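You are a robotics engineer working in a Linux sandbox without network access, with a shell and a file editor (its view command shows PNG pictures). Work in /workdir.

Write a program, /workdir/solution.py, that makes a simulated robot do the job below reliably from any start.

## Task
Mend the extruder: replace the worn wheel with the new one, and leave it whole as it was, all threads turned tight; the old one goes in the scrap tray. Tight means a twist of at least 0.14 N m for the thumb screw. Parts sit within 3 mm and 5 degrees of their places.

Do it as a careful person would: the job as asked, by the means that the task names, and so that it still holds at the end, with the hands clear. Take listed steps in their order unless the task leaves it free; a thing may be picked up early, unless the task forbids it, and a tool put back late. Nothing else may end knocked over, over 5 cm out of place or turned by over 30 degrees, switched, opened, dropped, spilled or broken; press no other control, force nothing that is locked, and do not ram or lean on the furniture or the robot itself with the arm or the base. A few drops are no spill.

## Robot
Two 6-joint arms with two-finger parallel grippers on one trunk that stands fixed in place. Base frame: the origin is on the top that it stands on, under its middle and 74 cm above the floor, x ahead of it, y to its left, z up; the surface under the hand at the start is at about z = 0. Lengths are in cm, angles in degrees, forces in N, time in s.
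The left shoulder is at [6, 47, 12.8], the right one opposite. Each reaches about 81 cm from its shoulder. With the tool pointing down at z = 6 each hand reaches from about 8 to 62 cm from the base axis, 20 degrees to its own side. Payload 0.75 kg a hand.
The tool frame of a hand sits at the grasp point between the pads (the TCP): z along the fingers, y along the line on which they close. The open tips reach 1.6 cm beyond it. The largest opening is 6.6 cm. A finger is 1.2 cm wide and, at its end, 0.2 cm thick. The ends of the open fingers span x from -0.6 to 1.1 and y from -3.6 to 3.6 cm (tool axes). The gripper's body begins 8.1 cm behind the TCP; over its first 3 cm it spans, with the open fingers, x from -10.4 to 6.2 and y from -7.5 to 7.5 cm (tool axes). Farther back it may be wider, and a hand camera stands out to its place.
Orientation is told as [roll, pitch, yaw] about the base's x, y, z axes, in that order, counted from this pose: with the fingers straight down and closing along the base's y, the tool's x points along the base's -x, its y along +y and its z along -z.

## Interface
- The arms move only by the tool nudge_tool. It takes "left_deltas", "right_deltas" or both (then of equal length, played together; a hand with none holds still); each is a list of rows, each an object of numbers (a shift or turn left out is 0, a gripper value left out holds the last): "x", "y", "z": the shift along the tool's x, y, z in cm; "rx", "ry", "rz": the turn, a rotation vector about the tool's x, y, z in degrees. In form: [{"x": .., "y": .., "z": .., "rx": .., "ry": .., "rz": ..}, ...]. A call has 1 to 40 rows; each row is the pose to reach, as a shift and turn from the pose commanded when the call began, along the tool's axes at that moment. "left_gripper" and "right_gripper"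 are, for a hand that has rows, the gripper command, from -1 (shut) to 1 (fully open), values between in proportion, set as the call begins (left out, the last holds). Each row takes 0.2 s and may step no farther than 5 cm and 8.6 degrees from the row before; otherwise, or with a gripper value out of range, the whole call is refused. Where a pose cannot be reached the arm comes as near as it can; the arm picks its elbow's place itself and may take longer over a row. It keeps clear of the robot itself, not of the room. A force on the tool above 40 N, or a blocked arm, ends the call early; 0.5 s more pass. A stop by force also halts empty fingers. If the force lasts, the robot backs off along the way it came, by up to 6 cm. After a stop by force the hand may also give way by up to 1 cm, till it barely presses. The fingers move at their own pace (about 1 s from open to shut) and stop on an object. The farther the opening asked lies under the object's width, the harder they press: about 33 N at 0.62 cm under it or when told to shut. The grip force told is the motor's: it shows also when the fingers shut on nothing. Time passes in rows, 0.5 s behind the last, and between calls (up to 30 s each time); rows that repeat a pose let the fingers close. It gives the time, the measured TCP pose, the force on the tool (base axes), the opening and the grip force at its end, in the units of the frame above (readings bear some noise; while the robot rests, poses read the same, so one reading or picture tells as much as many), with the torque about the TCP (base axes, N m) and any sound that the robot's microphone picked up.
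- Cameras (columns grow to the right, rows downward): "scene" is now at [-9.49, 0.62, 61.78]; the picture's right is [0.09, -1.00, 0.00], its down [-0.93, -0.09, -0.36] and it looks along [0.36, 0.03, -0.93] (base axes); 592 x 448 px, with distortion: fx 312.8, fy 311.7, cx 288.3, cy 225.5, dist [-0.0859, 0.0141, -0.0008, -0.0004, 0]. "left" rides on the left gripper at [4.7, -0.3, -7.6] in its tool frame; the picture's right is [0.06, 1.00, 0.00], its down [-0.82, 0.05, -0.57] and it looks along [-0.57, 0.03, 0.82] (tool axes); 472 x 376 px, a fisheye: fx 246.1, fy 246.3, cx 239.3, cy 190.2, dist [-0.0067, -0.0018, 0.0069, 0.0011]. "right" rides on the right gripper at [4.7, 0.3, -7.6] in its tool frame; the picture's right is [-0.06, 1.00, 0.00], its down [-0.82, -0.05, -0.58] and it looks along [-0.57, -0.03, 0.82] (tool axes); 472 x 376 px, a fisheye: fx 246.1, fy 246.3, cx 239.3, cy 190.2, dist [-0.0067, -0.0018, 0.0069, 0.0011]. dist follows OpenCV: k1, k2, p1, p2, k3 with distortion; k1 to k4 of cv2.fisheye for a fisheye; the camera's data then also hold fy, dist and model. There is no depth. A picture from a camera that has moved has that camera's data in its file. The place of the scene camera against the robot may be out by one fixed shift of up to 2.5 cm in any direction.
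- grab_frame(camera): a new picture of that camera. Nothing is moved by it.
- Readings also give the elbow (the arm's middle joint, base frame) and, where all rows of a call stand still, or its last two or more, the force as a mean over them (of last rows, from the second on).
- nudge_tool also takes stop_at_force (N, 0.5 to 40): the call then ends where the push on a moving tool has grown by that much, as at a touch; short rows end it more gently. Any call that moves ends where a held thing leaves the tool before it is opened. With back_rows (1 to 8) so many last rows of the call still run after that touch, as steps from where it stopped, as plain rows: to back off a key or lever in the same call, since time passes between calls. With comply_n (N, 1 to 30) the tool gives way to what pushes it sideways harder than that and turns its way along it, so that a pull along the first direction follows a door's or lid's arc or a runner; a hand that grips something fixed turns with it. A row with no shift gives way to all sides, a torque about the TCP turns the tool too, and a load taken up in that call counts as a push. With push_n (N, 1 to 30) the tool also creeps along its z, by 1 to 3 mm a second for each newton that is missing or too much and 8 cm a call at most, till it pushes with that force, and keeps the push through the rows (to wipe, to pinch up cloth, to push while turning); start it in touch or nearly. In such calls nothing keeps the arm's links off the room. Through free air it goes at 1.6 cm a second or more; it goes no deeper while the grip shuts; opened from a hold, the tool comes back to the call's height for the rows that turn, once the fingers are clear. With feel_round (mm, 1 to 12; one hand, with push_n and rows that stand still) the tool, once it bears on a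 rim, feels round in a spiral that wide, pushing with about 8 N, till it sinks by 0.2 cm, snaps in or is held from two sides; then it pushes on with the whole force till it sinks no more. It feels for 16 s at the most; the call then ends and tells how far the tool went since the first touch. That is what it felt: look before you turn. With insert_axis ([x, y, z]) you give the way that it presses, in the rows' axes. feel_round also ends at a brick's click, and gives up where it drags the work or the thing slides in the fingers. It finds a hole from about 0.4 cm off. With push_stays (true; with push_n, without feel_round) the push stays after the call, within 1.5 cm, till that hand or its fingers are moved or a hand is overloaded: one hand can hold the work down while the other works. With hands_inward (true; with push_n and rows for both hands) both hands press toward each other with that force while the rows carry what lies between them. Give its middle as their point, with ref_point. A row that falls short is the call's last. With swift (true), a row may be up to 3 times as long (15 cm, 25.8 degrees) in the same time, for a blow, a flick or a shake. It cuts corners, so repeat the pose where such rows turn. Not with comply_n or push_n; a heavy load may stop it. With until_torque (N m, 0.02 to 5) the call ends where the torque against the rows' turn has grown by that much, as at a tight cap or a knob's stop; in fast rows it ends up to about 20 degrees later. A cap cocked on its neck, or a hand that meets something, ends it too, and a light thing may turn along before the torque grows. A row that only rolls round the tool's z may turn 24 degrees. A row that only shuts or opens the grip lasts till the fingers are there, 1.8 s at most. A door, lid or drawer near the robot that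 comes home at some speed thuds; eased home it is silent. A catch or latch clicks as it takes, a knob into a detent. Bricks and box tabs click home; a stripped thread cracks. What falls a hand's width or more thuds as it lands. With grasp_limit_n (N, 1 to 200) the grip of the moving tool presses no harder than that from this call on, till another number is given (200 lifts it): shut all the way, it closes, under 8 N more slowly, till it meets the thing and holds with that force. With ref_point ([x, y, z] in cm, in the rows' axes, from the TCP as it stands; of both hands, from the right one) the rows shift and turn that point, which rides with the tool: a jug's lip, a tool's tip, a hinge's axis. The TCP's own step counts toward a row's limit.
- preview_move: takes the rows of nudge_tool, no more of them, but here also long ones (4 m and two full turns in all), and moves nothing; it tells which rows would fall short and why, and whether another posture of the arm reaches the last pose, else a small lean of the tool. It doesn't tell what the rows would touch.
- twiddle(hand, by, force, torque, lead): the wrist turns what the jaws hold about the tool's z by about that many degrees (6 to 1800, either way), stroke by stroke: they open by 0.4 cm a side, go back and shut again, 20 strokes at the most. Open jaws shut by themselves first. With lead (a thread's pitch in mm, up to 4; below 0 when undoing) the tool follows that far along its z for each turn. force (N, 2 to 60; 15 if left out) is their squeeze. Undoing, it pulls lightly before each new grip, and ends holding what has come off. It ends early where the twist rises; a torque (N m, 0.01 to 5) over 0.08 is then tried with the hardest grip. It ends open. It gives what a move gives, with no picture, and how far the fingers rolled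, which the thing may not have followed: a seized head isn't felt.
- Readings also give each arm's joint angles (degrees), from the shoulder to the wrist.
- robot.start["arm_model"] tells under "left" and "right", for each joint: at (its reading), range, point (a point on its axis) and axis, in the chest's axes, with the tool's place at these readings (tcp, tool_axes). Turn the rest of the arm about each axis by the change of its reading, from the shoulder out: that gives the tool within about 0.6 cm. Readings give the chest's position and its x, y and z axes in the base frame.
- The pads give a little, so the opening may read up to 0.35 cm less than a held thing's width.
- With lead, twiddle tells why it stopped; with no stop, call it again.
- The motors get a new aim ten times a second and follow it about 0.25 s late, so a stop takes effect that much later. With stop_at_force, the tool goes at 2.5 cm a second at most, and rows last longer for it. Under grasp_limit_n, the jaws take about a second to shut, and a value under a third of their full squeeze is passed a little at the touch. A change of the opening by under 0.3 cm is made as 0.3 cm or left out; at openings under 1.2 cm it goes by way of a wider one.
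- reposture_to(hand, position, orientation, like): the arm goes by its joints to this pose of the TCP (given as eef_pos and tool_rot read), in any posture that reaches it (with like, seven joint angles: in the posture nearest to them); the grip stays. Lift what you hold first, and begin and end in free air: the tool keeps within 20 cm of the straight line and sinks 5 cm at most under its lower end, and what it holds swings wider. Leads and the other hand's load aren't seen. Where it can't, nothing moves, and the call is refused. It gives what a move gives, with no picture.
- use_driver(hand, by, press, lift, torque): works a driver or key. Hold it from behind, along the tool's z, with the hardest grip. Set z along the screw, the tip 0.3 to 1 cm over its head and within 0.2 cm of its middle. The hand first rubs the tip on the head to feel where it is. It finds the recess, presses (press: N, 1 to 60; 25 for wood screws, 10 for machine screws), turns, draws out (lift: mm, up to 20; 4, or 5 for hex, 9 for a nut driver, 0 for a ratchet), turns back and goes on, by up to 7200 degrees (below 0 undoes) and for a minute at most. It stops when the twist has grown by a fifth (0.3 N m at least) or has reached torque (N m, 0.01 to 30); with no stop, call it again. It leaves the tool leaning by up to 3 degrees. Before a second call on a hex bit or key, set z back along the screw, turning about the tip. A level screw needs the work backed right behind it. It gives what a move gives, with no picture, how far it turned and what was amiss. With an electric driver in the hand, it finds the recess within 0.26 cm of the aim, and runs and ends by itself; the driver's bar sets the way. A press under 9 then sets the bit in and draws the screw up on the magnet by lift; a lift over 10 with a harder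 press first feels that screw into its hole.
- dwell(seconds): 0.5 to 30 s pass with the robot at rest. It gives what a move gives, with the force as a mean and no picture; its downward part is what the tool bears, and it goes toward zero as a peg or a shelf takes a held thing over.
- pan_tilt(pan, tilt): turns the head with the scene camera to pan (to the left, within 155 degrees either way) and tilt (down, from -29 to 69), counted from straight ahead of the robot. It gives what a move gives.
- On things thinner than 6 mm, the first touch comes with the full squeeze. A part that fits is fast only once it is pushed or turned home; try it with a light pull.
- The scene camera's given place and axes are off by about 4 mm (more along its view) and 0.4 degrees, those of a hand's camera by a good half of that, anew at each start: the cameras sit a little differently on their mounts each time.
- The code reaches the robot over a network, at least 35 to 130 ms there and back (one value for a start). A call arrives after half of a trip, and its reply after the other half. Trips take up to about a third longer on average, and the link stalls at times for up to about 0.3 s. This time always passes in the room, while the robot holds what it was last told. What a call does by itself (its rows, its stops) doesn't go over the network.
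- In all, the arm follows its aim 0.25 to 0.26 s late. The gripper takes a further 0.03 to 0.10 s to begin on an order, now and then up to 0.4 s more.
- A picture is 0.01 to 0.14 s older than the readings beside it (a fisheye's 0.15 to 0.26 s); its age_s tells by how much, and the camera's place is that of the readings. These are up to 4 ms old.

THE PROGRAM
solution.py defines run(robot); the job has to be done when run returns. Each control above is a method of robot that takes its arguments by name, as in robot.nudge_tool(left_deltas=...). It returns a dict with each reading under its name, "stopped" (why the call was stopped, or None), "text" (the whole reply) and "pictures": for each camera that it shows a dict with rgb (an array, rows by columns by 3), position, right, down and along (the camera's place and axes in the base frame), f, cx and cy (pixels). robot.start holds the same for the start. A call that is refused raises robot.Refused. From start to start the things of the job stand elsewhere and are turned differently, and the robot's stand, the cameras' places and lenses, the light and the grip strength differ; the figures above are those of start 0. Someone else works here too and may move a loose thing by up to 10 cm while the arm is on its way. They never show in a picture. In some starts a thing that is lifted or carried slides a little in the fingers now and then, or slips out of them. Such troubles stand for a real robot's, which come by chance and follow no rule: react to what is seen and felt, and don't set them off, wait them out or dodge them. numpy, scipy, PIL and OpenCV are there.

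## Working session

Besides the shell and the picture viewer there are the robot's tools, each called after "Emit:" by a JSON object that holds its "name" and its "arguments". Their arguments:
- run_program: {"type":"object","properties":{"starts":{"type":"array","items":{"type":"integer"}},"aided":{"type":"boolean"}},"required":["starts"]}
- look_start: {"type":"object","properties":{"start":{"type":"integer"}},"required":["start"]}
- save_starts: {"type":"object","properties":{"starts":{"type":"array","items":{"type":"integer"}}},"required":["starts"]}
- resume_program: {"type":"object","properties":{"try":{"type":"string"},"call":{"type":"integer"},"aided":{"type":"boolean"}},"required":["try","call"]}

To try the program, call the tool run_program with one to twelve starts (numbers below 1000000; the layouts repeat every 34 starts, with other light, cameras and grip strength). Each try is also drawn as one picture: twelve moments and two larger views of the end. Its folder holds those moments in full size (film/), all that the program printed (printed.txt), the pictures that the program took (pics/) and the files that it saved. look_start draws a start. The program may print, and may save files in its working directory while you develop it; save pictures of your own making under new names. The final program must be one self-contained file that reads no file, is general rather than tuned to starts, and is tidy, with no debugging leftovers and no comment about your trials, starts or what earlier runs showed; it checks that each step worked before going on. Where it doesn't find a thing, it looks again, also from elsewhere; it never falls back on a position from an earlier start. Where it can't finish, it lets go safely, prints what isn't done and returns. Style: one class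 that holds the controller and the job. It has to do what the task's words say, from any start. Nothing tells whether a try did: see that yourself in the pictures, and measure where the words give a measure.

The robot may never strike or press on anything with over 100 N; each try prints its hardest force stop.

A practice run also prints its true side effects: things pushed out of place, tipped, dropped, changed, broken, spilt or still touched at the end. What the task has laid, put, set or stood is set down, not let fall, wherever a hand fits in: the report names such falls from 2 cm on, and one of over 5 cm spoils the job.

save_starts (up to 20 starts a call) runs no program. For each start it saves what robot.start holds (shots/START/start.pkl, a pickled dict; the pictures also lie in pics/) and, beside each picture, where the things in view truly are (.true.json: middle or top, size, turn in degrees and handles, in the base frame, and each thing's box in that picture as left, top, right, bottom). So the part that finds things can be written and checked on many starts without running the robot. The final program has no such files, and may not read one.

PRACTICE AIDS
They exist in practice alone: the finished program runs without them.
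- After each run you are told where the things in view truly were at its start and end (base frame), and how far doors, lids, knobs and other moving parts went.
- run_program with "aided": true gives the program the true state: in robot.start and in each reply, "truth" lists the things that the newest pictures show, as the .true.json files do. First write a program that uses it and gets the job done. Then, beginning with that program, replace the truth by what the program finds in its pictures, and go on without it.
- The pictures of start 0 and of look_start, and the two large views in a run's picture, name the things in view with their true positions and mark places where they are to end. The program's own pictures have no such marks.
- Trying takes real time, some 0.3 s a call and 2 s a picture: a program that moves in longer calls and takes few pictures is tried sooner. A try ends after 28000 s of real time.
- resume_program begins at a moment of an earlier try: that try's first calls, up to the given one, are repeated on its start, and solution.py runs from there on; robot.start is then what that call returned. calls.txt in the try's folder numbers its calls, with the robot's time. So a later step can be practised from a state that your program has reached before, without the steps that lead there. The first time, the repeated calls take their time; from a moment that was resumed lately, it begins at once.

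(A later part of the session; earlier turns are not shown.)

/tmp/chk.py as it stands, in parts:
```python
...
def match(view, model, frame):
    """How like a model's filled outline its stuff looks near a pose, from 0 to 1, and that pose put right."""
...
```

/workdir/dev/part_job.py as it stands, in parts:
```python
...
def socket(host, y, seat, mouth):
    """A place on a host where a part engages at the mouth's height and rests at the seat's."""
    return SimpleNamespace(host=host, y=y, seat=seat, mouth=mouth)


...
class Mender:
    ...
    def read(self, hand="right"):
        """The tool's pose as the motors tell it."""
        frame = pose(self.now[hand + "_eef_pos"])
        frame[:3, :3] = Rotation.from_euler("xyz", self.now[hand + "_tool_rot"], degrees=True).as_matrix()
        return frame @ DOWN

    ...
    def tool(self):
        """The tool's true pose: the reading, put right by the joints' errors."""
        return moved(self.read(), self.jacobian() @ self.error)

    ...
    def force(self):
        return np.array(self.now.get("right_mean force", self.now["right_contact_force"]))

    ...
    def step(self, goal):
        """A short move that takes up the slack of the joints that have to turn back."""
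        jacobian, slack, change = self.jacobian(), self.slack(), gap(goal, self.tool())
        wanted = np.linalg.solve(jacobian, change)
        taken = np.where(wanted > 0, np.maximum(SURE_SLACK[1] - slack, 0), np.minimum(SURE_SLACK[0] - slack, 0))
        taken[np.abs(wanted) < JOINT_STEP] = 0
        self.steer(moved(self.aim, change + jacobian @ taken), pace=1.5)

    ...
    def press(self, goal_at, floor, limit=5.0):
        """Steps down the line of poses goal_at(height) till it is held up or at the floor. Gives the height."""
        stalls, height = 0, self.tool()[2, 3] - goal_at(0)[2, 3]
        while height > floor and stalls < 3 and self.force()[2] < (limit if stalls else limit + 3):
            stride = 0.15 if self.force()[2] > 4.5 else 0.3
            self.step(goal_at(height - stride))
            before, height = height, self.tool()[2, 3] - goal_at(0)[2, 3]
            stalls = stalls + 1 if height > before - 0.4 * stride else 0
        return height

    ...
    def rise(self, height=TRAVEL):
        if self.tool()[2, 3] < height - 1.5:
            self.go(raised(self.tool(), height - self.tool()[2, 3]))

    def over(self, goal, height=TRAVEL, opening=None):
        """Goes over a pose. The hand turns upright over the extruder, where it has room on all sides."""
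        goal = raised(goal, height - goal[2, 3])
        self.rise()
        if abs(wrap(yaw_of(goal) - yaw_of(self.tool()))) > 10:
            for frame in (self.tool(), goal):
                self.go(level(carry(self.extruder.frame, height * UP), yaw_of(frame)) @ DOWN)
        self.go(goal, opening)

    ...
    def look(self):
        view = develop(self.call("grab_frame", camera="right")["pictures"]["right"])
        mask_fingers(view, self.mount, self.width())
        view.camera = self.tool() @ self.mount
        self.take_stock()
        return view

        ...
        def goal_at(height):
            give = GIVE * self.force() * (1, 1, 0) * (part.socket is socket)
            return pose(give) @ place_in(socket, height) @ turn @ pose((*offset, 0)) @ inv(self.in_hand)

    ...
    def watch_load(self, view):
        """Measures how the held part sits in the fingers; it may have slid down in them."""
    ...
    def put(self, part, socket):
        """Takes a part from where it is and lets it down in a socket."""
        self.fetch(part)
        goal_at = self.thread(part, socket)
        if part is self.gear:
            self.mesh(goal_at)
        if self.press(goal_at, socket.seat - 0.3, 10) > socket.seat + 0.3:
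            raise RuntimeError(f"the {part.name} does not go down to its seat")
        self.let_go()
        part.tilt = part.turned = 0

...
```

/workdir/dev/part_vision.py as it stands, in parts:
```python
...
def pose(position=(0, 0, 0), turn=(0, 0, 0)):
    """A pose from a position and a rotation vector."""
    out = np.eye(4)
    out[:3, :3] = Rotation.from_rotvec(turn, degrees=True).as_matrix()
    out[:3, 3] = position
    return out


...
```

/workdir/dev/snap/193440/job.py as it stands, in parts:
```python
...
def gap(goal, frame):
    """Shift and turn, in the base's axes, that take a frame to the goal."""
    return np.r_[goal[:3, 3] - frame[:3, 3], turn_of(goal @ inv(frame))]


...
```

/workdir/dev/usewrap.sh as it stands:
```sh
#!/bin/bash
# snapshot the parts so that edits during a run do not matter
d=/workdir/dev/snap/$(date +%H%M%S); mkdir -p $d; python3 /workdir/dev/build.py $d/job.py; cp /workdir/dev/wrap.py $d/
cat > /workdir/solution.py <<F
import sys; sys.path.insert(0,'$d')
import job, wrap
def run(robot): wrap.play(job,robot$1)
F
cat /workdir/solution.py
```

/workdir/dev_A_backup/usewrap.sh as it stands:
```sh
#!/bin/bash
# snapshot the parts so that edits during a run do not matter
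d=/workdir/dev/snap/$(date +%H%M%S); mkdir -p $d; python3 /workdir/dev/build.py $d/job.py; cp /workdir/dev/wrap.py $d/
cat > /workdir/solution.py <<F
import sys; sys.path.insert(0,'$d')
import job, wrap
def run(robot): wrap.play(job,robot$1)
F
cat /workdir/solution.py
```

```bash
cd /workdir; sed -n '/fit the new/,/fit the gear/p' runs/040_start118/detail.txt | cut -c1-200 | grep -v "  step" | head -40; sed -n '/fit the right/,/fit the left/p' runs/040_start114/detail.txt | cut -c1-200 | grep -v -E "  step" | head -90
```

```text
 260   348 ===== fit the new wheel
 261   348 choose [28.   -2.01  1.9 ] yaw -90 axis [-0.    0.5  -0.87] cost 21.0 crowd 0.1 strain 0.0 120 options 0.2 s
 266   359 sight new wheel 0.94 [16.31  5.06  0.  ] TRUE [16.3  4.6  0. ] -118.0 0
 268   361 refine new wheel [16.36  5.02  0.  ] 180.0 0.86 31 in hand [-3.43  0.01  6.69] was [-3.4  -0.04  6.71] TRUE [16.3  4.6  0. ] -118.0 0
 270   362 refine new wheel [16.36  5.02  0.  ] 180.0 0.00 0 in hand [-1.35 -0.13  3.88] was [-1.35 -0.13  3.88] TRUE [24.6  0.7  0. ] -114.0 0
 270   362 TROUBLE the new wheel is not where it was
 276   373 orient extruder [ 0.07  0.09 16.37] err [ 1.44  0.07 -0.42 -1.7  -1.37 -1.4 ] fit 0.98 297
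 276   373 locate new wheel
 277   373 sight new wheel 0.79 [24.7   0.84  0.  ] TRUE [24.6  0.7  0. ] -114.0 0
 278   373 choose [32.4 -5.   7. ] yaw 180 axis [ 0.  0. -1.] cost 10.0 crowd 1.5 strain 0.0 36 options 0.1 s
 283   381 sight new wheel 0.86 [24.7   1.04  0.  ] TRUE [24.6  0.7  0. ] -114.0 0
 283   381 study new wheel True 0 [24.77  1.03  0.  ] TRUE [24.6  0.7  0. ] -114.0 0
 283   381 located new wheel 0 [24.77  1.03  0.  ] 
 284   381 choose [36.46 -4.5   2.2 ] yaw 90 axis [ 0.  0. -1.] cost 0.0 crowd 1.5 strain 1.3 120 options 0.1 s
 289   391 sight new wheel 0.90 [24.71  1.24  0.  ] TRUE [24.6  0.7  0. ] -114.0 0
 291   393 refine new wheel [24.74  1.03  0.  ] -0.0 0.91 42 in hand [0.74 0.03 7.89] was [0.53 0.07 7.89] TRUE [24.6  0.7  0. ] -114.0 0
 294   396 refine new wheel [24.83  0.99  0.  ] -0.0 0.80 37 in hand [ 0.43 -0.11  4.32] was [ 0.4  -0.02  4.32] TRUE [24.6  0.7  0. ] -114.0 0
 301   402 press -> -0.48 floor -3.10
 303   404 refine new wheel [24.8   0.96  0.15] -0.0 0.76 35 in hand [ 0.18 -0.13  1.63] was [ 0.15 -0.17  1.63] TRUE [24.6  0.7  0. ] -114.0 0
 305   405 refine new wheel [24.79  1.    0.15] -0.0 0.65 30 in hand [0.3  0.01 2.27] was [0.34 0.01 2.27] TRUE [24.6  0.7  0. ] -114.0 0
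 306   406 close new wheel 1.38 32.7 moved [0.01 0.04 0.08] F [ 0.65  0.74 -0.66]
 307   406 refine new wheel [24.88  0.98  0.15] 0.0 0.63 17 in hand [ 0.37 -0.07  2.35] was [0.34 0.   2.35] TRUE [24.6  0.8  0.1] -114.0 0
 309   408 choose [11.7  -5.53 11.55] yaw 90 axis [-0.  0. -1.] cost 0.0 crowd 0.0 strain 0.0 2 options 0.0 s
 312   412 orient extruder [ 0.02  0.28 15.82] err [ 1.52  0.18 -0.62 -1.77 -1.22 -1.36] fit 0.99 245 load [ 0.03 -0.09 13.47] TRUE [ 0.  -0.1 13.4] -114.0 0
 312   412 refine new wheel [ 0.03 -0.09 13.53] 0.6 1.00 12 in hand [0.37 0.   2.29] was [0.37 0.   2.35] TRUE [ 0.  -0.1 13.4] -114.0 0
 315   414 orient extruder [ 0.03  0.41 12.45] err [ 1.53  0.04 -0.42 -1.75 -1.33 -1.36] fit 0.98 228 load [ 0.03  0.05 10.1 ] TRUE [ 0.   0.1 10. ] -114.0 1
 315   414 refine new wheel [ 0.03  0.05 10.18] 0.2 0.67 8 in hand [ 0.37 -0.    2.27] was [0.37 0.   2.35] TRUE [ 0.   0.1 10. ] -114.0 1
 319   418 press -> 8.68 floor 8.85
 332   431 press -> 5.43 floor 5.10
 333   432 let go new wheel [0.  0.  5.4]
 333   432 ===== fit the gear
 566   644 ===== fit the right screw
 567   644 choose [20.01 -8.87  1.71] yaw -60 axis [-0.17  0.3  -0.94] cost 85.0 crowd 0.1 strain 0.0 96 options 0.1 s
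 572   653 sight right screw 0.93 [ 9.22 -2.35  0.  ] TRUE [ 9.4 -2.7  1.3] -18.0 180
 574   655 refine right screw [ 9.35 -2.34  2.55] -150.4 0.55 56 in hand [-1.15 -0.3   4.73] was [-1.09 -0.42  4.75] TRUE [ 9.4 -2.7  1.3] -18.0 180
 576   657 refine right screw [ 9.44 -2.31  2.55] -150.4 0.53 54 in hand [0.1  0.13 1.41] was [0.12 0.03 1.42] TRUE [ 9.4 -2.7  1.3] -18.0 180
 583   664 press -> -0.07 floor -4.00
 585   665 refine right screw [ 9.49 -2.35  2.68] -150.4 0.48 48 in hand [ 0.64  0.04 -0.67] was [ 0.69  0.01 -0.65] TRUE [ 9.4 -2.7  1.3] -18.0 180
 589   668 refine right screw [ 9.5  -2.34  2.68] -150.4 0.46 46 in hand [ 0.93  0.04 -0.5 ] was [ 0.93  0.03 -0.51] TRUE [ 9.4 -2.7  1.3] -18.0 180
 590   669 close right screw 1.86 33.0 moved [-0.02 -0.07  0.  ] F [-0.34 -1.25  2.44]
 591   669 refine right screw [ 9.39 -2.36  2.68] -150.4 0.34 26 in hand [ 1.01 -0.01 -0.48] was [ 0.98 -0.   -0.49] TRUE [ 9.2 -2.8  1.3] -18.0 180
 593   669 choose [  1.99 -27.21   1.76] yaw 90 axis [ 0.   -0.34 -0.94] cost 101.9 crowd 0.0 strain 0.0 4160 options 0.7 s
 603   689 press -> 0.15 floor -1.30
 604   690 let go right screw [ -8.58 -22.17   2.69]
 605   690 choose [  2. -24.   7.] yaw 90 axis [ 0.  0. -1.] cost 7.0 crowd 0.0 strain 0.0 36 options 0.0 s
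 609   695 sight right screw 0.88 [ -8.73 -22.22   0.  ]
 609   695 study right screw True 180 [ -8.61 -22.23   2.55]
 610   695 choose [  1.91 -27.07   1.47] yaw 90 axis [ 0.   -0.64 -0.77] cost 70.0 crowd 0.0 strain 0.0 96 options 0.0 s
 613   699 sight right screw 0.96 [ -8.53 -22.22   0.  ]
 615   701 refine right screw [ -8.53 -22.12   2.55] -0.4 0.52 53 in hand [-1.45 -0.03  3.74] was [-1.37 -0.03  3.8 ]
 618   704 refine right screw [ -8.56 -22.11   2.55] -0.4 0.54 53 in hand [-0.    0.06  1.45] was [0.01 0.03 1.45]
 623   709 press -> 0.01 floor -4.00
 625   710 refine right screw [ -8.62 -22.05   2.75] -0.4 0.31 31 in hand [ 1.69 -0.   -0.25] was [ 1.74 -0.06 -0.22]
 628   712 refine right screw [ -8.61 -22.06   2.75] -0.4 0.34 34 in hand [ 1.33  0.01 -0.14] was [ 1.32  0.01 -0.15]
 629   713 close right screw 1.82 33.1 moved [-0.03  0.09  0.11] F [ 0.04  0.78 -1.2 ]
 630   713 refine right screw [ -8.7  -22.06   2.75] -0.4 0.22 16 in hand [ 1.32  0.07 -0.01] was [ 1.32  0.   -0.01] TRUE [ -8.9 -22.1   1.3] 132.0 180
 632   713 choose [  8.82 -18.01   1.95] yaw 0 axis [ 0.77  0.01 -0.64] cost 57.1 crowd 0.1 strain 0.0 6240 options 0.6 s
 644   735 press -> 0.01 floor -1.30
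 645   736 let go right screw [ -2.4  -12.18   0.95]
 646   736 choose [  4.51 -16.01   7.  ] yaw 150 axis [ 0.  0. -1.] cost 9.0 crowd 0.0 strain 0.0 36 options 0.0 s
 652   748 sight right screw 0.59 [ -0.66 -12.68   0.  ] TRUE [ -1.2 -12.6   1. ] 90.0 90
 652   748 study right screw True 90 [ -2.32 -12.59   0.94] TRUE [ -1.2 -12.6   1. ] 90.0 90
 653   748 choose [ 11.07 -18.31   1.59] yaw 0 axis [-0.64 -0.   -0.77] cost 28.0 crowd 0.2 strain 0.0 8 options 0.0 s
 658   758 sight right screw 0.64 [ -0.66 -12.68   0.  ] TRUE [ -1.2 -12.6   1. ] 90.0 90
 668   768 press -> -0.09 floor -4.00
 672   770 close right screw 1.86 32.7 moved [-0.02 -0.03  0.01] F [ 1.86  3.11 -0.77]
 673   770 choose [20.01 -8.71  2.91] yaw 91 axis [-0.01  0.77 -0.64] cost 5.0 crowd 0.0 strain 0.0 6240 options 0.2 s
 684   790 press -> 0.24 floor -1.30
 685   792 let go right screw [ 9.65 -2.17  0.24]
 686   792 choose [20. -4.  7.] yaw 90 axis [ 0.  0. -1.] cost 7.0 crowd 0.0 strain 0.0 36 options 0.0 s
 690   797 sight right screw 0.63 [ 8.22 -2.14  0.  ] TRUE [ 8.6 -2.5  0.8] -99.0 63
 690   797 study right screw True 63 [ 9.66 -2.37  0.19] TRUE [ 8.6 -2.5  0.8] -99.0 63
 691   797 choose [18.38 -7.74  2.24] yaw 170 axis [-0.34  0.06 -0.94] cost 44.2 crowd 0.0 strain 0.0 8 options 0.0 s
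 696   806 sight right screw 0.69 [ 8.22 -2.14  0.  ] TRUE [ 8.6 -2.5  0.8] -99.0 63
 709   818 press -> -0.37 floor -4.00
 715   823 close right screw 1.86 33.4 moved [-0.02  0.01 -0.05] F [ 2.62  4.64 -0.58]
 717   823 choose [  8.16 -22.     2.07] yaw -180 axis [-0.34 -0.   -0.94] cost 45.7 crowd 0.0 strain 0.0 4160 options 0.6 s
 726   837 press -> 0.06 floor -1.30
 727   838 let go right screw [ -0.63 -16.17   0.25]
 728   838 choose [  9.8  -17.99   7.  ] yaw 90 axis [ 0.  0. -1.] cost 7.0 crowd 0.0 strain 0.0 36 options 0.0 s
 734   848 sight right screw 0.51 [ -1.69 -17.27   0.  ] TRUE [ -1.7 -17.3   0.8] -166.0 63
 734   848 study right screw True 63 [ -0.72 -16.6    0.19] TRUE [ -1.7 -17.3   0.8] -166.0 63
 735   848 choose [  8.33 -23.55   2.24] yaw 40 axis [ 0.26  0.22 -0.94] cost 23.2 crowd 0.0 strain 0.8 8 options 0.0 s
 740   856 sight right screw 0.51 [ -1.89 -17.67   0.  ] TRUE [ -1.7 -17.3   0.8] -166.0 63
 742   858 TROUBLE the right screw lies otherwise than it seemed
 748   866 orient extruder [-0.06  0.02 16.61] err [ 1.   -0.07 -0.09  1.75  1.34 -1.18] fit 0.99 261
 749   866 choose [  8.37 -23.79   2.08] yaw 46 axis [ 0.24  0.25 -0.94] cost 36.5 crowd 0.0 strain 1.6 8 options 0.0 s
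 753   871 sight right screw 0.49 [ -1.69 -17.87   0.  ] TRUE [ -1.7 -17.3   0.8] -166.0 63
 766   884 press -> -0.23 floor -4.00
 780   897 close right screw 1.86 32.6 moved [-0.04 -0.12 -0.09] F [-0.25 -0.72  2.63]
 782   897 choose [22.   -3.38  2.3 ] yaw 90 axis [-0.   -0.12 -0.99] cost 37.4 crowd 0.0 strain 0.0 4160 options 0.2 s
 791   912 press -> 0.76 floor -1.30
 792   913 let go right screw [11.79  3.5   0.95]
 793   913 choose [19.99  1.27  7.  ] yaw 120 axis [ 0.  0. -1.] cost 8.0 crowd 0.0 strain 0.0 36 options 0.0 s
 799   922 sight right screw 0.71 [11.05  2.04  0.  ] TRUE [11.1  2.3  1. ] -1.0 90
 799   922 study right screw True 90 [10.96  3.74  0.94] TRUE [11.1  2.3  1. ] -1.0 90
 800   922 choose [21.31 -3.99  2.08] yaw 90 axis [-0.    0.34 -0.94] cost 35.0 crowd 0.0 strain 0.0 8 options 0.0 s
 805   928 sight right screw 0.70 [11.05  1.84  0.  ] TRUE [11.1  2.3  1. ] -1.0 90
 815   938 press -> -0.18 floor -4.00
 825   947 close right screw 1.84 32.7 moved [ 0.11 -0.   -0.02] F [-1.6  -4.04  0.08]
 827   947 choose [21.99 -3.58  2.13] yaw 91 axis [ 0.   -0.13 -0.99] cost 37.4 crowd 0.0 strain 0.0 4160 options 0.2 s
 835   959 press -> 0.03 floor -1.30
 836   960 let go right screw [11.55  3.53  0.23]
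 837   960 choose [19.99  1.27  7.  ] yaw 120 axis [ 0.  0. -1.] cost 8.0 crowd 0.0 strain 0.0 36 options 0.0 s
 843   968 sight right screw 0.59 [11.45  2.24  0.  ] TRUE [11.5  2.3  0.7] -34.0 64
 843   968 study right screw True 63 [11.49  3.46  0.19] TRUE [11.5  2.3  0.7] -34.0 64
 845   968 choose [21.84 -4.05  2.24] yaw 90 axis [-0.    0.34 -0.94] cost 21.5 crowd 0.0 strain 0.0 8 options 0.0 s
 850   975 sight right screw 0.55 [11.45  2.24  0.  ] TRUE [11.5  2.3  0.7] -34.0 64
 854   979 TROUBLE the right screw lies otherwise than it seemed
 858   983 orient extruder [-0.   -0.24 16.5 ] err [ 1.04 -0.05 -0.06  1.68  1.24 -1.03] fit 1.00 264
 859   983 choose [22.11 -4.64  2.08] yaw 99 axis [-0.06  0.34 -0.94] cost 35.3 crowd 0.1 strain 0.0 8 options 0.0 s
 861   985 sight right screw 0.53 [11.45  2.24  0.  ] TRUE [11.5  2.3  0.7] -34.0 64
 873   997 press -> -0.21 floor -4.00
 884  1006 close right screw 1.82 33.3 moved [ 0.11 -0.04  0.01] F [-1.7  -3.87  0.16]
 886  1006 choose [22.   -3.6   2.13] yaw 90 axis [ 0.   -0.13 -0.99] cost 37.4 crowd 0.0 strain 0.0 4160 options 0.2 s
 893  1018 press -> 0.87 floor -1.30
 894  1019 let go right screw [11.66  3.52  1.06]
 895  1019 choose [19.99  1.27  7.  ] yaw 120 axis [ 0.  0. -1.] cost 8.0 crowd 0.0 strain 0.0 36 options 0.0 s
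 901  1027 sight right screw 0.66 [11.65  2.04  0.  ] TRUE [11.6  2.3  1. ] 3.0 90
 901  1027 study right screw True 90 [11.55  3.75  0.94] TRUE [11.6  2.3  1. ] 3.0 90
 903  1027 choose [21.91 -3.98  2.08] yaw 90 axis [-0.    0.34 -0.94] cost 35.0 crowd 0.0 strain 0.0 8 options 0.0 s
```

```bash
cd /workdir; cat > /tmp/yaws.py <<'E'
import re,glob,sys,numpy as np
for run in sys.argv[1:]:
  for f in sorted(glob.glob('runs/%s_start*/detail.txt'%run)):
    out=[]
    for seg in open(f).read().split('=====')[1:]:
        if not re.match(r' (fit|take out) the \w+ screw',seg): continue
        y=re.findall(r'choose .*? yaw (\S+) .*? 36 options',seg); s=[float(x) for x in re.findall(r'refine \w+ screw \[.*?\] \S+ (\S+) \d+ in hand',seg)]
        o=re.findall(r'orient .*? fit (\S+) (\d+) load',seg)
        out.append('%5s %.2f (%s %3s)'%(y[0] if y else '',np.median(s) if s else 0,*(o[1] if len(o)>1 else ('',''))))
    print(f[5:17],' | '.join(out))
E
python3 /tmp/yaws.py 039 040
```

```text
039_start100   155 0.42 (1.00 124) |   150 0.48 (0.98  79) |   170 0.70 (0.99 201) |   170 0.16 (1.00 160)
039_start101   160 0.52 (1.00 119) |   149 0.59 (0.99  80) |   170 0.70 (0.98 197) |   180 0.20 (0.98 187)
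039_start102   160 0.50 (1.00 109) |   149 0.56 (0.96  72) |   169 0.71 (0.99 194) |   -11 0.66 (0.92 184)
039_start103   155 0.62 (1.00 121) |   150 0.53 (0.95  78) |   170 0.66 (1.00 208) |   170 0.15 (0.99 183)
039_start104   155 0.42 (0.99 133) |   150 0.49 (1.00  84) |   170 0.58 (0.99 208) |   170 0.18 (0.99 186)
039_start106   160 0.53 (1.00 115) |   150 0.60 (1.00  79) |   170 0.53 (1.00 201) |   -10 0.58 (0.99 199)
039_start107   155 0.55 (1.00 127) |   150 0.58 (0.99  80) |   170 0.74 (0.99 201) |   170 0.19 (1.00 179)
040_start108   160 0.50 (1.00 122) |   150 0.56 (0.97  76) |   169 0.65 (0.97 120) |   -10 0.64 (0.77  72)
040_start109   150 0.52 (1.00 120) |   150 0.52 (0.96  76) |   170 0.61 (0.97 130) |   170 0.21 (0.89 108)
040_start110   150 0.48 (0.99 111) |   151 0.67 (0.95  73) |   170 0.69 (0.93 109) |   171 0.16 (0.92 108)
040_start111   150 0.54 (1.00 114) |   149 0.67 (0.99  74) |   170 0.71 (0.97 115) |   170 0.20 (0.92 113)
040_start112   160 0.59 (0.98 119) |   150 0.66 (0.99  79) |   170 0.60 (0.96 119) |   -10 0.67 (0.83  82)
040_start113   150 0.47 (1.00 116) |   150 0.53 (0.99  76) |   170 0.79 (0.89 112) |   170 0.20 (0.93 111)
040_start114   160 0.52 (0.99 124) |   156 0.56 (0.98  93) |    90 0.47 (0.98 171) |    -9 0.76 (0.79  80)
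040_start115   150 0.62 (1.00 123) |   149 0.61 (0.99  83) |   170 0.79 (0.95 121) |   170 0.18 (0.95 114)
040_start116   150 0.53 (1.00 120) |   150 0.50 (0.96  77) |   170 0.55 (0.97 108) |   170 0.19 (0.94 104)
040_start118   160 0.58 (1.00 127) |   150 0.61 (0.99  85) |   170 0.79 (0.96 111) |   -10 0.74 (0.60  56)
```

```bash
cd /workdir; cp dev/part_job.py /tmp/part_job_040.py; python3 - <<'E'
p='dev/part_job.py'; t=open(p).read()
def rep(a,b):
    global t
    assert t.count(a)==1,a
    t=t.replace(a,b)
rep('''        """Steps down the line of poses goal_at(height) till it is held up or at the floor. Gives the height."""
        stalls, height = 0, self.tool()[2, 3] - goal_at(0)[2, 3]
''','''        """Steps down the line of poses goal_at(height) till it is held up or at the floor. Gives the height.

        The elbow trails in short steps, so each step leads by a part of what the last ones missed.
        """
        stalls, lead, height = 0, np.zeros(3), self.tool()[2, 3] - goal_at(0)[2, 3]
''')
rep('''            self.step(goal_at(height - stride))
            before,''','''            goal = goal_at(height - stride)
            self.step(pose(lead) @ goal)
            if np.linalg.norm(self.force()) < 4:
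                lead = np.clip(lead + 0.4 * gap(goal, self.tool())[:3] * (1, 1, 0), -0.13, 0.13)
            before,''')
rep('''        self.rise()
        turn, offset = level''','''        self.rise()
        if part in self.screws:
            self.watch_load(self.look())
        turn, offset = level''')
rep('''socket.seat - 0.3, 10) > socket.seat + 0.3:''','''socket.seat - 0.3, 10) > socket.seat + (0.45 if part in self.screws else 0.3):''')
open(p,'w').write(t)
E
dev/usewrap.sh
```

```text
import sys; sys.path.insert(0,'/workdir/dev/snap/201543')
import job, wrap
def run(robot): wrap.play(job,robot)
```

Emit:
{"name": "run_program", "arguments": {"starts": [119,120,121,122,123,124,125,126,127,128], "aided": true}}

```text
start 119: the program ran to its end; ended at 792 s after 673 calls; force stops 0; side effects: none; picture: runs/041_start119/film.png
truly, at the start (base frame, cm): new wheel middle [8.2, -30.2, 0.8], turned -103.0 degrees; reduction gear middle [12.0, -6.0, 7.8], turned -90.0 degrees; extruder bridge middle [12.0, -6.0, 9.1], turned -90.0 degrees; thumb screw middle [12.0, -1.4, 9.6], turned -90.0 degrees; thumb screw middle [12.0, -10.6, 9.6], turned -90.0 degrees; scrap top [12.0, 14.0, 0.4], turned -90.0 degrees; leaflet middle [42.1, -32.0, 13.3], turned 90.0 degrees; screw block middle [18.0, -24.0, 0.9], turned -90.0 degrees; leaflet middle [35.9, 14.0, 13.3], turned -82.0 degrees; thumb nut middle [64.0, -34.5, 0.7], turned 90.0 degrees; thumb nut middle [64.0, -29.5, 0.7], turned 90.0 degrees; thumb nut middle [64.0, -24.5, 0.7], turned 90.0 degrees
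truly, at the end (base frame, cm): reduction gear middle [12.0, -6.0, 7.8], turned -91.0 degrees; extruder bridge middle [12.0, -6.0, 9.1], turned -90.0 degrees; thumb screw middle [12.0, -1.4, 9.6], turned 81.0 degrees; thumb screw middle [12.0, -10.6, 9.6], turned 135.0 degrees; worn wheel middle [12.4, 14.5, 1.2], turned -91.0 degrees; scrap top [12.0, 13.8, 0.4], turned -90.0 degrees; screw block middle [18.0, -23.9, 0.9], turned -90.0 degrees; leaflet middle [42.1, -32.0, 13.3], turned 90.0 degrees; leaflet middle [35.9, 14.0, 13.3], turned -82.0 degrees
The extruder is mended.

start 120: the program ran to its end; ended at 856 s after 705 calls; force stops 0; side effects: none; picture: runs/041_start120/film.png
truly, at the start (base frame, cm): new wheel middle [19.9, -11.4, 0.8], turned 39.0 degrees; reduction gear middle [12.0, -6.0, 7.8], turned -90.0 degrees; extruder bridge middle [12.0, -6.0, 9.1], turned -90.0 degrees; thumb screw middle [12.0, -1.4, 9.6], turned -90.0 degrees; thumb screw middle [12.0, -10.6, 9.6], turned -90.0 degrees; scrap top [12.0, 14.0, 0.4], turned -90.0 degrees; leaflet middle [42.1, -32.0, 13.3], turned 90.0 degrees; leaflet middle [35.6, 18.8, 13.3], turned -103.0 degrees; screw block middle [18.0, -24.0, 0.9], turned -90.0 degrees; scrap tray middle [12.0, 14.0, 1.3], turned -90.0 degrees; ring roller middle [69.5, -29.5, 0.7], turned 90.0 degrees; ring roller middle [69.5, -34.0, 0.7], turned 90.0 degrees
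truly, at the end (base frame, cm): new wheel middle [12.0, -6.0, 6.2], turned -53.0 degrees; reduction gear middle [12.0, -6.0, 7.8], turned -89.0 degrees; extruder bridge middle [12.0, -6.0, 9.1], turned -91.0 degrees; thumb screw middle [12.0, -1.4, 9.6], turned 166.0 degrees; thumb screw middle [12.0, -10.6, 9.6], turned 131.0 degrees; worn wheel middle [12.1, 12.9, 1.2], turned -92.0 degrees; scrap top [12.1, 14.1, 0.4], turned -90.0 degrees; leaflet middle [42.1, -32.0, 13.3], turned 90.0 degrees; screw block middle [18.1, -24.0, 0.9], turned -90.0 degrees; leaflet middle [35.6, 18.8, 13.3], turned -103.0 degrees
The extruder is mended.

start 121: the program ran to its end; ended at 827 s after 722 calls; force stops 0; side effects: none; picture: runs/041_start121/film.png
truly, at the start (base frame, cm): new wheel middle [3.3, -20.7, 0.8], turned -49.0 degrees; reduction gear middle [12.0, -6.0, 7.8], turned -90.0 degrees; extruder bridge middle [12.0, -6.0, 9.1], turned -90.0 degrees; thumb screw middle [12.0, -1.4, 9.6], turned -90.0 degrees; thumb screw middle [12.0, -10.6, 9.6], turned -90.0 degrees; scrap top [12.0, 14.0, 0.4], turned -90.0 degrees; leaflet middle [42.1, -32.0, 13.3], turned 90.0 degrees; screw block middle [18.0, -24.0, 0.9], turned -90.0 degrees; leaflet middle [42.6, 20.0, 13.3], turned -86.0 degrees
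truly, at the end (base frame, cm): reduction gear middle [12.0, -6.0, 7.8], turned -89.0 degrees; extruder bridge middle [12.0, -6.0, 9.1], turned -90.0 degrees; thumb screw middle [12.0, -1.4, 9.6], turned 113.0 degrees; thumb screw middle [12.0, -10.6, 9.6], turned 129.0 degrees; worn wheel middle [11.8, 12.5, 1.2], turned -89.0 degrees; scrap top [12.0, 14.0, 0.4], turned -90.0 degrees; screw block middle [17.2, -25.4, 0.9], turned -89.0 degrees; leaflet middle [42.1, -32.0, 13.3], turned 90.0 degrees; leaflet middle [42.6, 20.0, 13.3], turned -86.0 degrees
The extruder is mended.

start 122: the program ran to its end; ended at 896 s after 747 calls; force stops 0; side effects: none; picture: runs/041_start122/film.png
truly, at the start (base frame, cm): new wheel middle [11.0, 5.2, 0.8], turned 151.0 degrees; reduction gear middle [12.0, -6.0, 7.8], turned -90.0 degrees; extruder bridge middle [12.0, -6.0, 9.1], turned -90.0 degrees; thumb screw middle [12.0, -1.4, 9.6], turned -90.0 degrees; thumb screw middle [12.0, -10.6, 9.6], turned -90.0 degrees; scrap top [12.0, 14.0, 0.4], turned -90.0 degrees; leaflet middle [42.6, 18.0, 13.3], turned -91.0 degrees; leaflet middle [42.1, -32.0, 13.3], turned 90.0 degrees; screw block middle [18.0, -24.0, 0.9], turned -90.0 degrees; scrap tray middle [12.0, 14.0, 1.3], turned -90.0 degrees; thumb nut middle [64.0, -24.5, 0.7], turned 90.0 degrees
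truly, at the end (base frame, cm): new wheel middle [12.0, -6.0, 6.2], turned 165.0 degrees; reduction gear middle [12.0, -6.0, 7.8], turned -88.0 degrees; extruder bridge middle [12.0, -6.0, 9.1], turned -91.0 degrees; thumb screw middle [12.0, -1.4, 9.6], turned 125.0 degrees; thumb screw middle [12.0, -10.6, 9.6], turned 112.0 degrees; worn wheel middle [11.8, 12.5, 1.2], turned -90.0 degrees; scrap top [11.8, 13.8, 0.4], turned -90.0 degrees; screw block middle [18.0, -25.3, 0.9], turned -93.0 degrees; leaflet middle [42.1, -32.0, 13.3], turned 90.0 degrees; leaflet middle [42.6, 18.0, 13.3], turned -91.0 degrees
The extruder is mended.

start 123: the program ran to its end; ended at 805 s after 687 calls; force stops 0; side effects: none; picture: runs/041_start123/film.png
truly, at the start (base frame, cm): new wheel middle [5.4, -19.6, 0.8], turned 56.0 degrees; reduction gear middle [12.0, -6.0, 7.8], turned -90.0 degrees; extruder bridge middle [12.0, -6.0, 9.1], turned -90.0 degrees; thumb screw middle [12.0, -1.4, 9.6], turned -90.0 degrees; thumb screw middle [12.0, -10.6, 9.6], turned -90.0 degrees; scrap top [12.0, 14.0, 0.4], turned -90.0 degrees; leaflet middle [42.1, -32.0, 13.3], turned 90.0 degrees; leaflet middle [35.1, 18.7, 13.3], turned -71.0 degrees; screw block middle [18.0, -24.0, 0.9], turned -90.0 degrees
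truly, at the end (base frame, cm): reduction gear middle [12.0, -6.0, 7.8], turned -91.0 degrees; extruder bridge middle [12.0, -6.0, 9.1], turned -90.0 degrees; thumb screw middle [12.0, -1.4, 9.6], turned 116.0 degrees; thumb screw middle [12.0, -10.6, 9.6], turned 122.0 degrees; worn wheel middle [11.9, 13.1, 1.2], turned -89.0 degrees; scrap top [12.0, 14.2, 0.4], turned -90.0 degrees; leaflet middle [42.1, -32.0, 13.3], turned 90.0 degrees; screw block middle [18.4, -23.2, 0.9], turned -92.0 degrees; leaflet middle [35.1, 18.7, 13.3], turned -71.0 degrees
The extruder is mended.

start 124: the program ran to its end; ended at 837 s after 687 calls; force stops 0; side effects: none; picture: runs/041_start124/film.png
truly, at the start (base frame, cm): new wheel middle [23.9, -2.3, 0.8], turned -124.0 degrees; reduction gear middle [12.0, -6.0, 7.8], turned -90.0 degrees; extruder bridge middle [12.0, -6.0, 9.1], turned -90.0 degrees; thumb screw middle [12.0, -1.4, 9.6], turned -90.0 degrees; thumb screw middle [12.0, -10.6, 9.6], turned -90.0 degrees; scrap top [12.0, 14.0, 0.4], turned -90.0 degrees; leaflet middle [40.6, 19.2, 13.3], turned -82.0 degrees; leaflet middle [42.1, -32.0, 13.3], turned 90.0 degrees; screw block middle [18.0, -24.0, 0.9], turned -90.0 degrees; scrap tray middle [12.0, 14.0, 1.3], turned -90.0 degrees; thumb nut middle [64.0, -29.5, 0.7], turned 90.0 degrees
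truly, at the end (base frame, cm): new wheel middle [12.0, -6.0, 6.2], turned -125.0 degrees; reduction gear middle [12.0, -6.0, 7.8], turned -77.0 degrees; extruder bridge middle [12.0, -6.0, 9.1], turned -90.0 degrees; thumb screw middle [12.0, -1.4, 9.6], turned 65.0 degrees; thumb screw middle [12.0, -10.6, 9.6], turned 131.0 degrees; worn wheel middle [12.2, 14.9, 1.2], turned -90.0 degrees; scrap top [11.9, 14.0, 0.4], turned -90.0 degrees; leaflet middle [42.1, -32.0, 13.3], turned 90.0 degrees; screw block middle [18.3, -23.7, 0.9], turned -91.0 degrees; leaflet middle [40.6, 19.2, 13.3], turned -82.0 degrees
The extruder is mended.

start 125: the program ran to its end; ended at 800 s after 686 calls; force stops 0; side effects: none; picture: runs/041_start125/film.png
truly, at the start (base frame, cm): new wheel middle [14.9, 4.4, 0.8], turned 59.0 degrees; reduction gear middle [12.0, -6.0, 7.8], turned -90.0 degrees; extruder bridge middle [12.0, -6.0, 9.1], turned -90.0 degrees; thumb screw middle [12.0, -1.4, 9.6], turned -90.0 degrees; thumb screw middle [12.0, -10.6, 9.6], turned -90.0 degrees; scrap top [12.0, 14.0, 0.4], turned -90.0 degrees; leaflet middle [30.9, 20.0, 13.3], turned -97.0 degrees; leaflet middle [42.1, -32.0, 13.3], turned 90.0 degrees; screw block middle [18.0, -24.0, 0.9], turned -90.0 degrees; scrap tray middle [12.0, 14.0, 1.3], turned -90.0 degrees; belt pulley middle [60.0, 9.0, 0.8], turned 90.0 degrees; thumb nut middle [64.0, -29.5, 0.7], turned 90.0 degrees; thick ball bearing middle [66.5, -18.5, 0.4], turned 90.0 degrees; thumb nut middle [64.0, -34.5, 0.7], turned 90.0 degrees
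truly, at the end (base frame, cm): new wheel middle [12.0, -6.0, 6.2], turned 58.0 degrees; reduction gear middle [12.0, -6.0, 7.8], turned -91.0 degrees; extruder bridge middle [12.0, -6.0, 9.1], turned -91.0 degrees; thumb screw middle [12.0, -1.4, 9.6], turned 129.0 degrees; thumb screw middle [12.0, -10.6, 9.6], turned 127.0 degrees; worn wheel middle [12.4, 12.2, 1.2], turned -137.0 degrees; scrap top [12.2, 13.8, 0.4], turned -90.0 degrees; leaflet middle [42.1, -32.0, 13.3], turned 90.0 degrees; screw block middle [17.7, -24.2, 0.9], turned -90.0 degrees; leaflet middle [30.9, 20.0, 13.3], turned -97.0 degrees
The extruder is mended.

start 126: the program ran to its end; ended at 859 s after 750 calls; force stops 0; side effects: none; picture: runs/041_start126/film.png
truly, at the start (base frame, cm): new wheel middle [22.8, -16.3, 0.8], turned -14.0 degrees; reduction gear middle [12.0, -6.0, 7.8], turned -90.0 degrees; extruder bridge middle [12.0, -6.0, 9.1], turned -90.0 degrees; thumb screw middle [12.0, -1.4, 9.6], turned -90.0 degrees; thumb screw middle [12.0, -10.6, 9.6], turned -90.0 degrees; scrap top [12.0, 14.0, 0.4], turned -90.0 degrees; leaflet middle [41.7, 15.7, 13.3], turned -89.0 degrees; leaflet middle [42.1, -32.0, 13.3], turned 90.0 degrees; scrap tray middle [12.0, 14.0, 1.3], turned -90.0 degrees; screw block middle [18.0, -24.0, 0.9], turned -90.0 degrees; output flange middle [67.5, 9.0, 2.3], turned 90.0 degrees
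truly, at the end (base frame, cm): new wheel middle [12.0, -6.0, 6.2], turned -60.0 degrees; reduction gear middle [12.0, -6.0, 7.8], turned -91.0 degrees; extruder bridge middle [12.0, -6.0, 9.1], turned -90.0 degrees; thumb screw middle [12.0, -1.4, 9.6], turned 117.0 degrees; thumb screw middle [12.0, -10.6, 9.6], turned 129.0 degrees; worn wheel middle [11.9, 12.8, 1.2], turned -91.0 degrees; scrap top [11.9, 13.6, 0.4], turned -90.0 degrees; screw block middle [17.5, -25.0, 0.9], turned -91.0 degrees; leaflet middle [42.1, -32.0, 13.3], turned 90.0 degrees; leaflet middle [41.7, 15.7, 13.3], turned -89.0 degrees
fit the new wheel: the new wheel is not where it was
The extruder is mended.

start 127: the program ran to its end; ended at 900 s after 802 calls; force stops 0; side effects: none; picture: runs/041_start127/film.png
truly, at the start (base frame, cm): new wheel middle [6.6, 3.8, 0.8], turned -30.0 degrees; reduction gear middle [12.0, -6.0, 7.8], turned -90.0 degrees; extruder bridge middle [12.0, -6.0, 9.1], turned -90.0 degrees; thumb screw middle [12.0, -1.4, 9.6], turned -90.0 degrees; thumb screw middle [12.0, -10.6, 9.6], turned -90.0 degrees; scrap top [12.0, 14.0, 0.4], turned -90.0 degrees; leaflet middle [34.0, 24.5, 13.3], turned -106.0 degrees; leaflet middle [42.1, -32.0, 13.3], turned 90.0 degrees; belt pulley middle [60.0, 9.0, 0.8], turned 90.0 degrees; screw block middle [18.0, -24.0, 0.9], turned -90.0 degrees; output flange middle [67.5, 9.0, 2.3], turned 90.0 degrees; scrap tray middle [12.0, 14.0, 1.3], turned -90.0 degrees; bearing bridge middle [72.5, 20.2, 0.5], turned 90.0 degrees; gearbox base middle [73.0, -6.0, 4.1], turned 90.0 degrees; thumb nut middle [64.0, -24.5, 0.7], turned 90.0 degrees; cycloid disc middle [77.0, 9.0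, 0.5], turned 90.0 degrees
truly, at the end (base frame, cm): reduction gear middle [12.0, -6.0, 7.8], turned -89.0 degrees; extruder bridge middle [12.0, -6.0, 9.1], turned -90.0 degrees; thumb screw middle [12.0, -1.4, 9.6], turned -53.0 degrees; thumb screw middle [12.0, -10.6, 9.6], turned 139.0 degrees; worn wheel middle [10.9, 12.7, 1.2], turned -90.0 degrees; scrap top [12.0, 14.0, 0.4], turned -90.0 degrees; leaflet middle [42.1, -32.0, 13.3], turned 90.0 degrees; screw block middle [18.3, -23.5, 0.9], turned -90.0 degrees; leaflet middle [34.0, 24.5, 13.3], turned -106.0 degrees
fit the new wheel: the new wheel is not where it was
The extruder is mended.

start 128: the program ran to its end; ended at 844 s after 734 calls; force stops 0; side effects: none; picture: runs/041_start128/film.png
truly, at the start (base frame, cm): new wheel middle [24.3, 0.2, 0.8], turned 161.0 degrees; reduction gear middle [12.0, -6.0, 7.8], turned -90.0 degrees; extruder bridge middle [12.0, -6.0, 9.1], turned -90.0 degrees; thumb screw middle [12.0, -1.4, 9.6], turned -90.0 degrees; thumb screw middle [12.0, -10.6, 9.6], turned -90.0 degrees; scrap top [12.0, 14.0, 0.4], turned -90.0 degrees; leaflet middle [36.7, 26.3, 13.3], turned -83.0 degrees; leaflet middle [42.1, -32.0, 13.3], turned 90.0 degrees; screw block middle [18.0, -24.0, 0.9], turned -90.0 degrees; scrap tray middle [12.0, 14.0, 1.3], turned -90.0 degrees; belt pulley middle [60.0, 9.0, 0.8], turned 90.0 degrees; output flange middle [67.5, 9.0, 2.3], turned 90.0 degrees
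truly, at the end (base frame, cm): new wheel middle [12.0, -6.0, 6.2], turned 162.0 degrees; reduction gear middle [12.0, -6.0, 7.8], turned -90.0 degrees; extruder bridge middle [12.0, -6.0, 9.1], turned -90.0 degrees; thumb screw middle [12.0, -1.4, 9.6], turned -7.0 degrees; thumb screw middle [12.0, -10.6, 9.6], turned 145.0 degrees; worn wheel middle [12.2, 13.1, 1.2], turned -94.0 degrees; scrap top [11.9, 13.9, 0.4], turned -90.0 degrees; leaflet middle [42.1, -32.0, 13.3], turned 90.0 degrees; screw block middle [18.2, -23.9, 0.9], turned -90.0 degrees; leaflet middle [36.7, 26.3, 13.3], turned -83.0 degrees
The extruder is mended.
```

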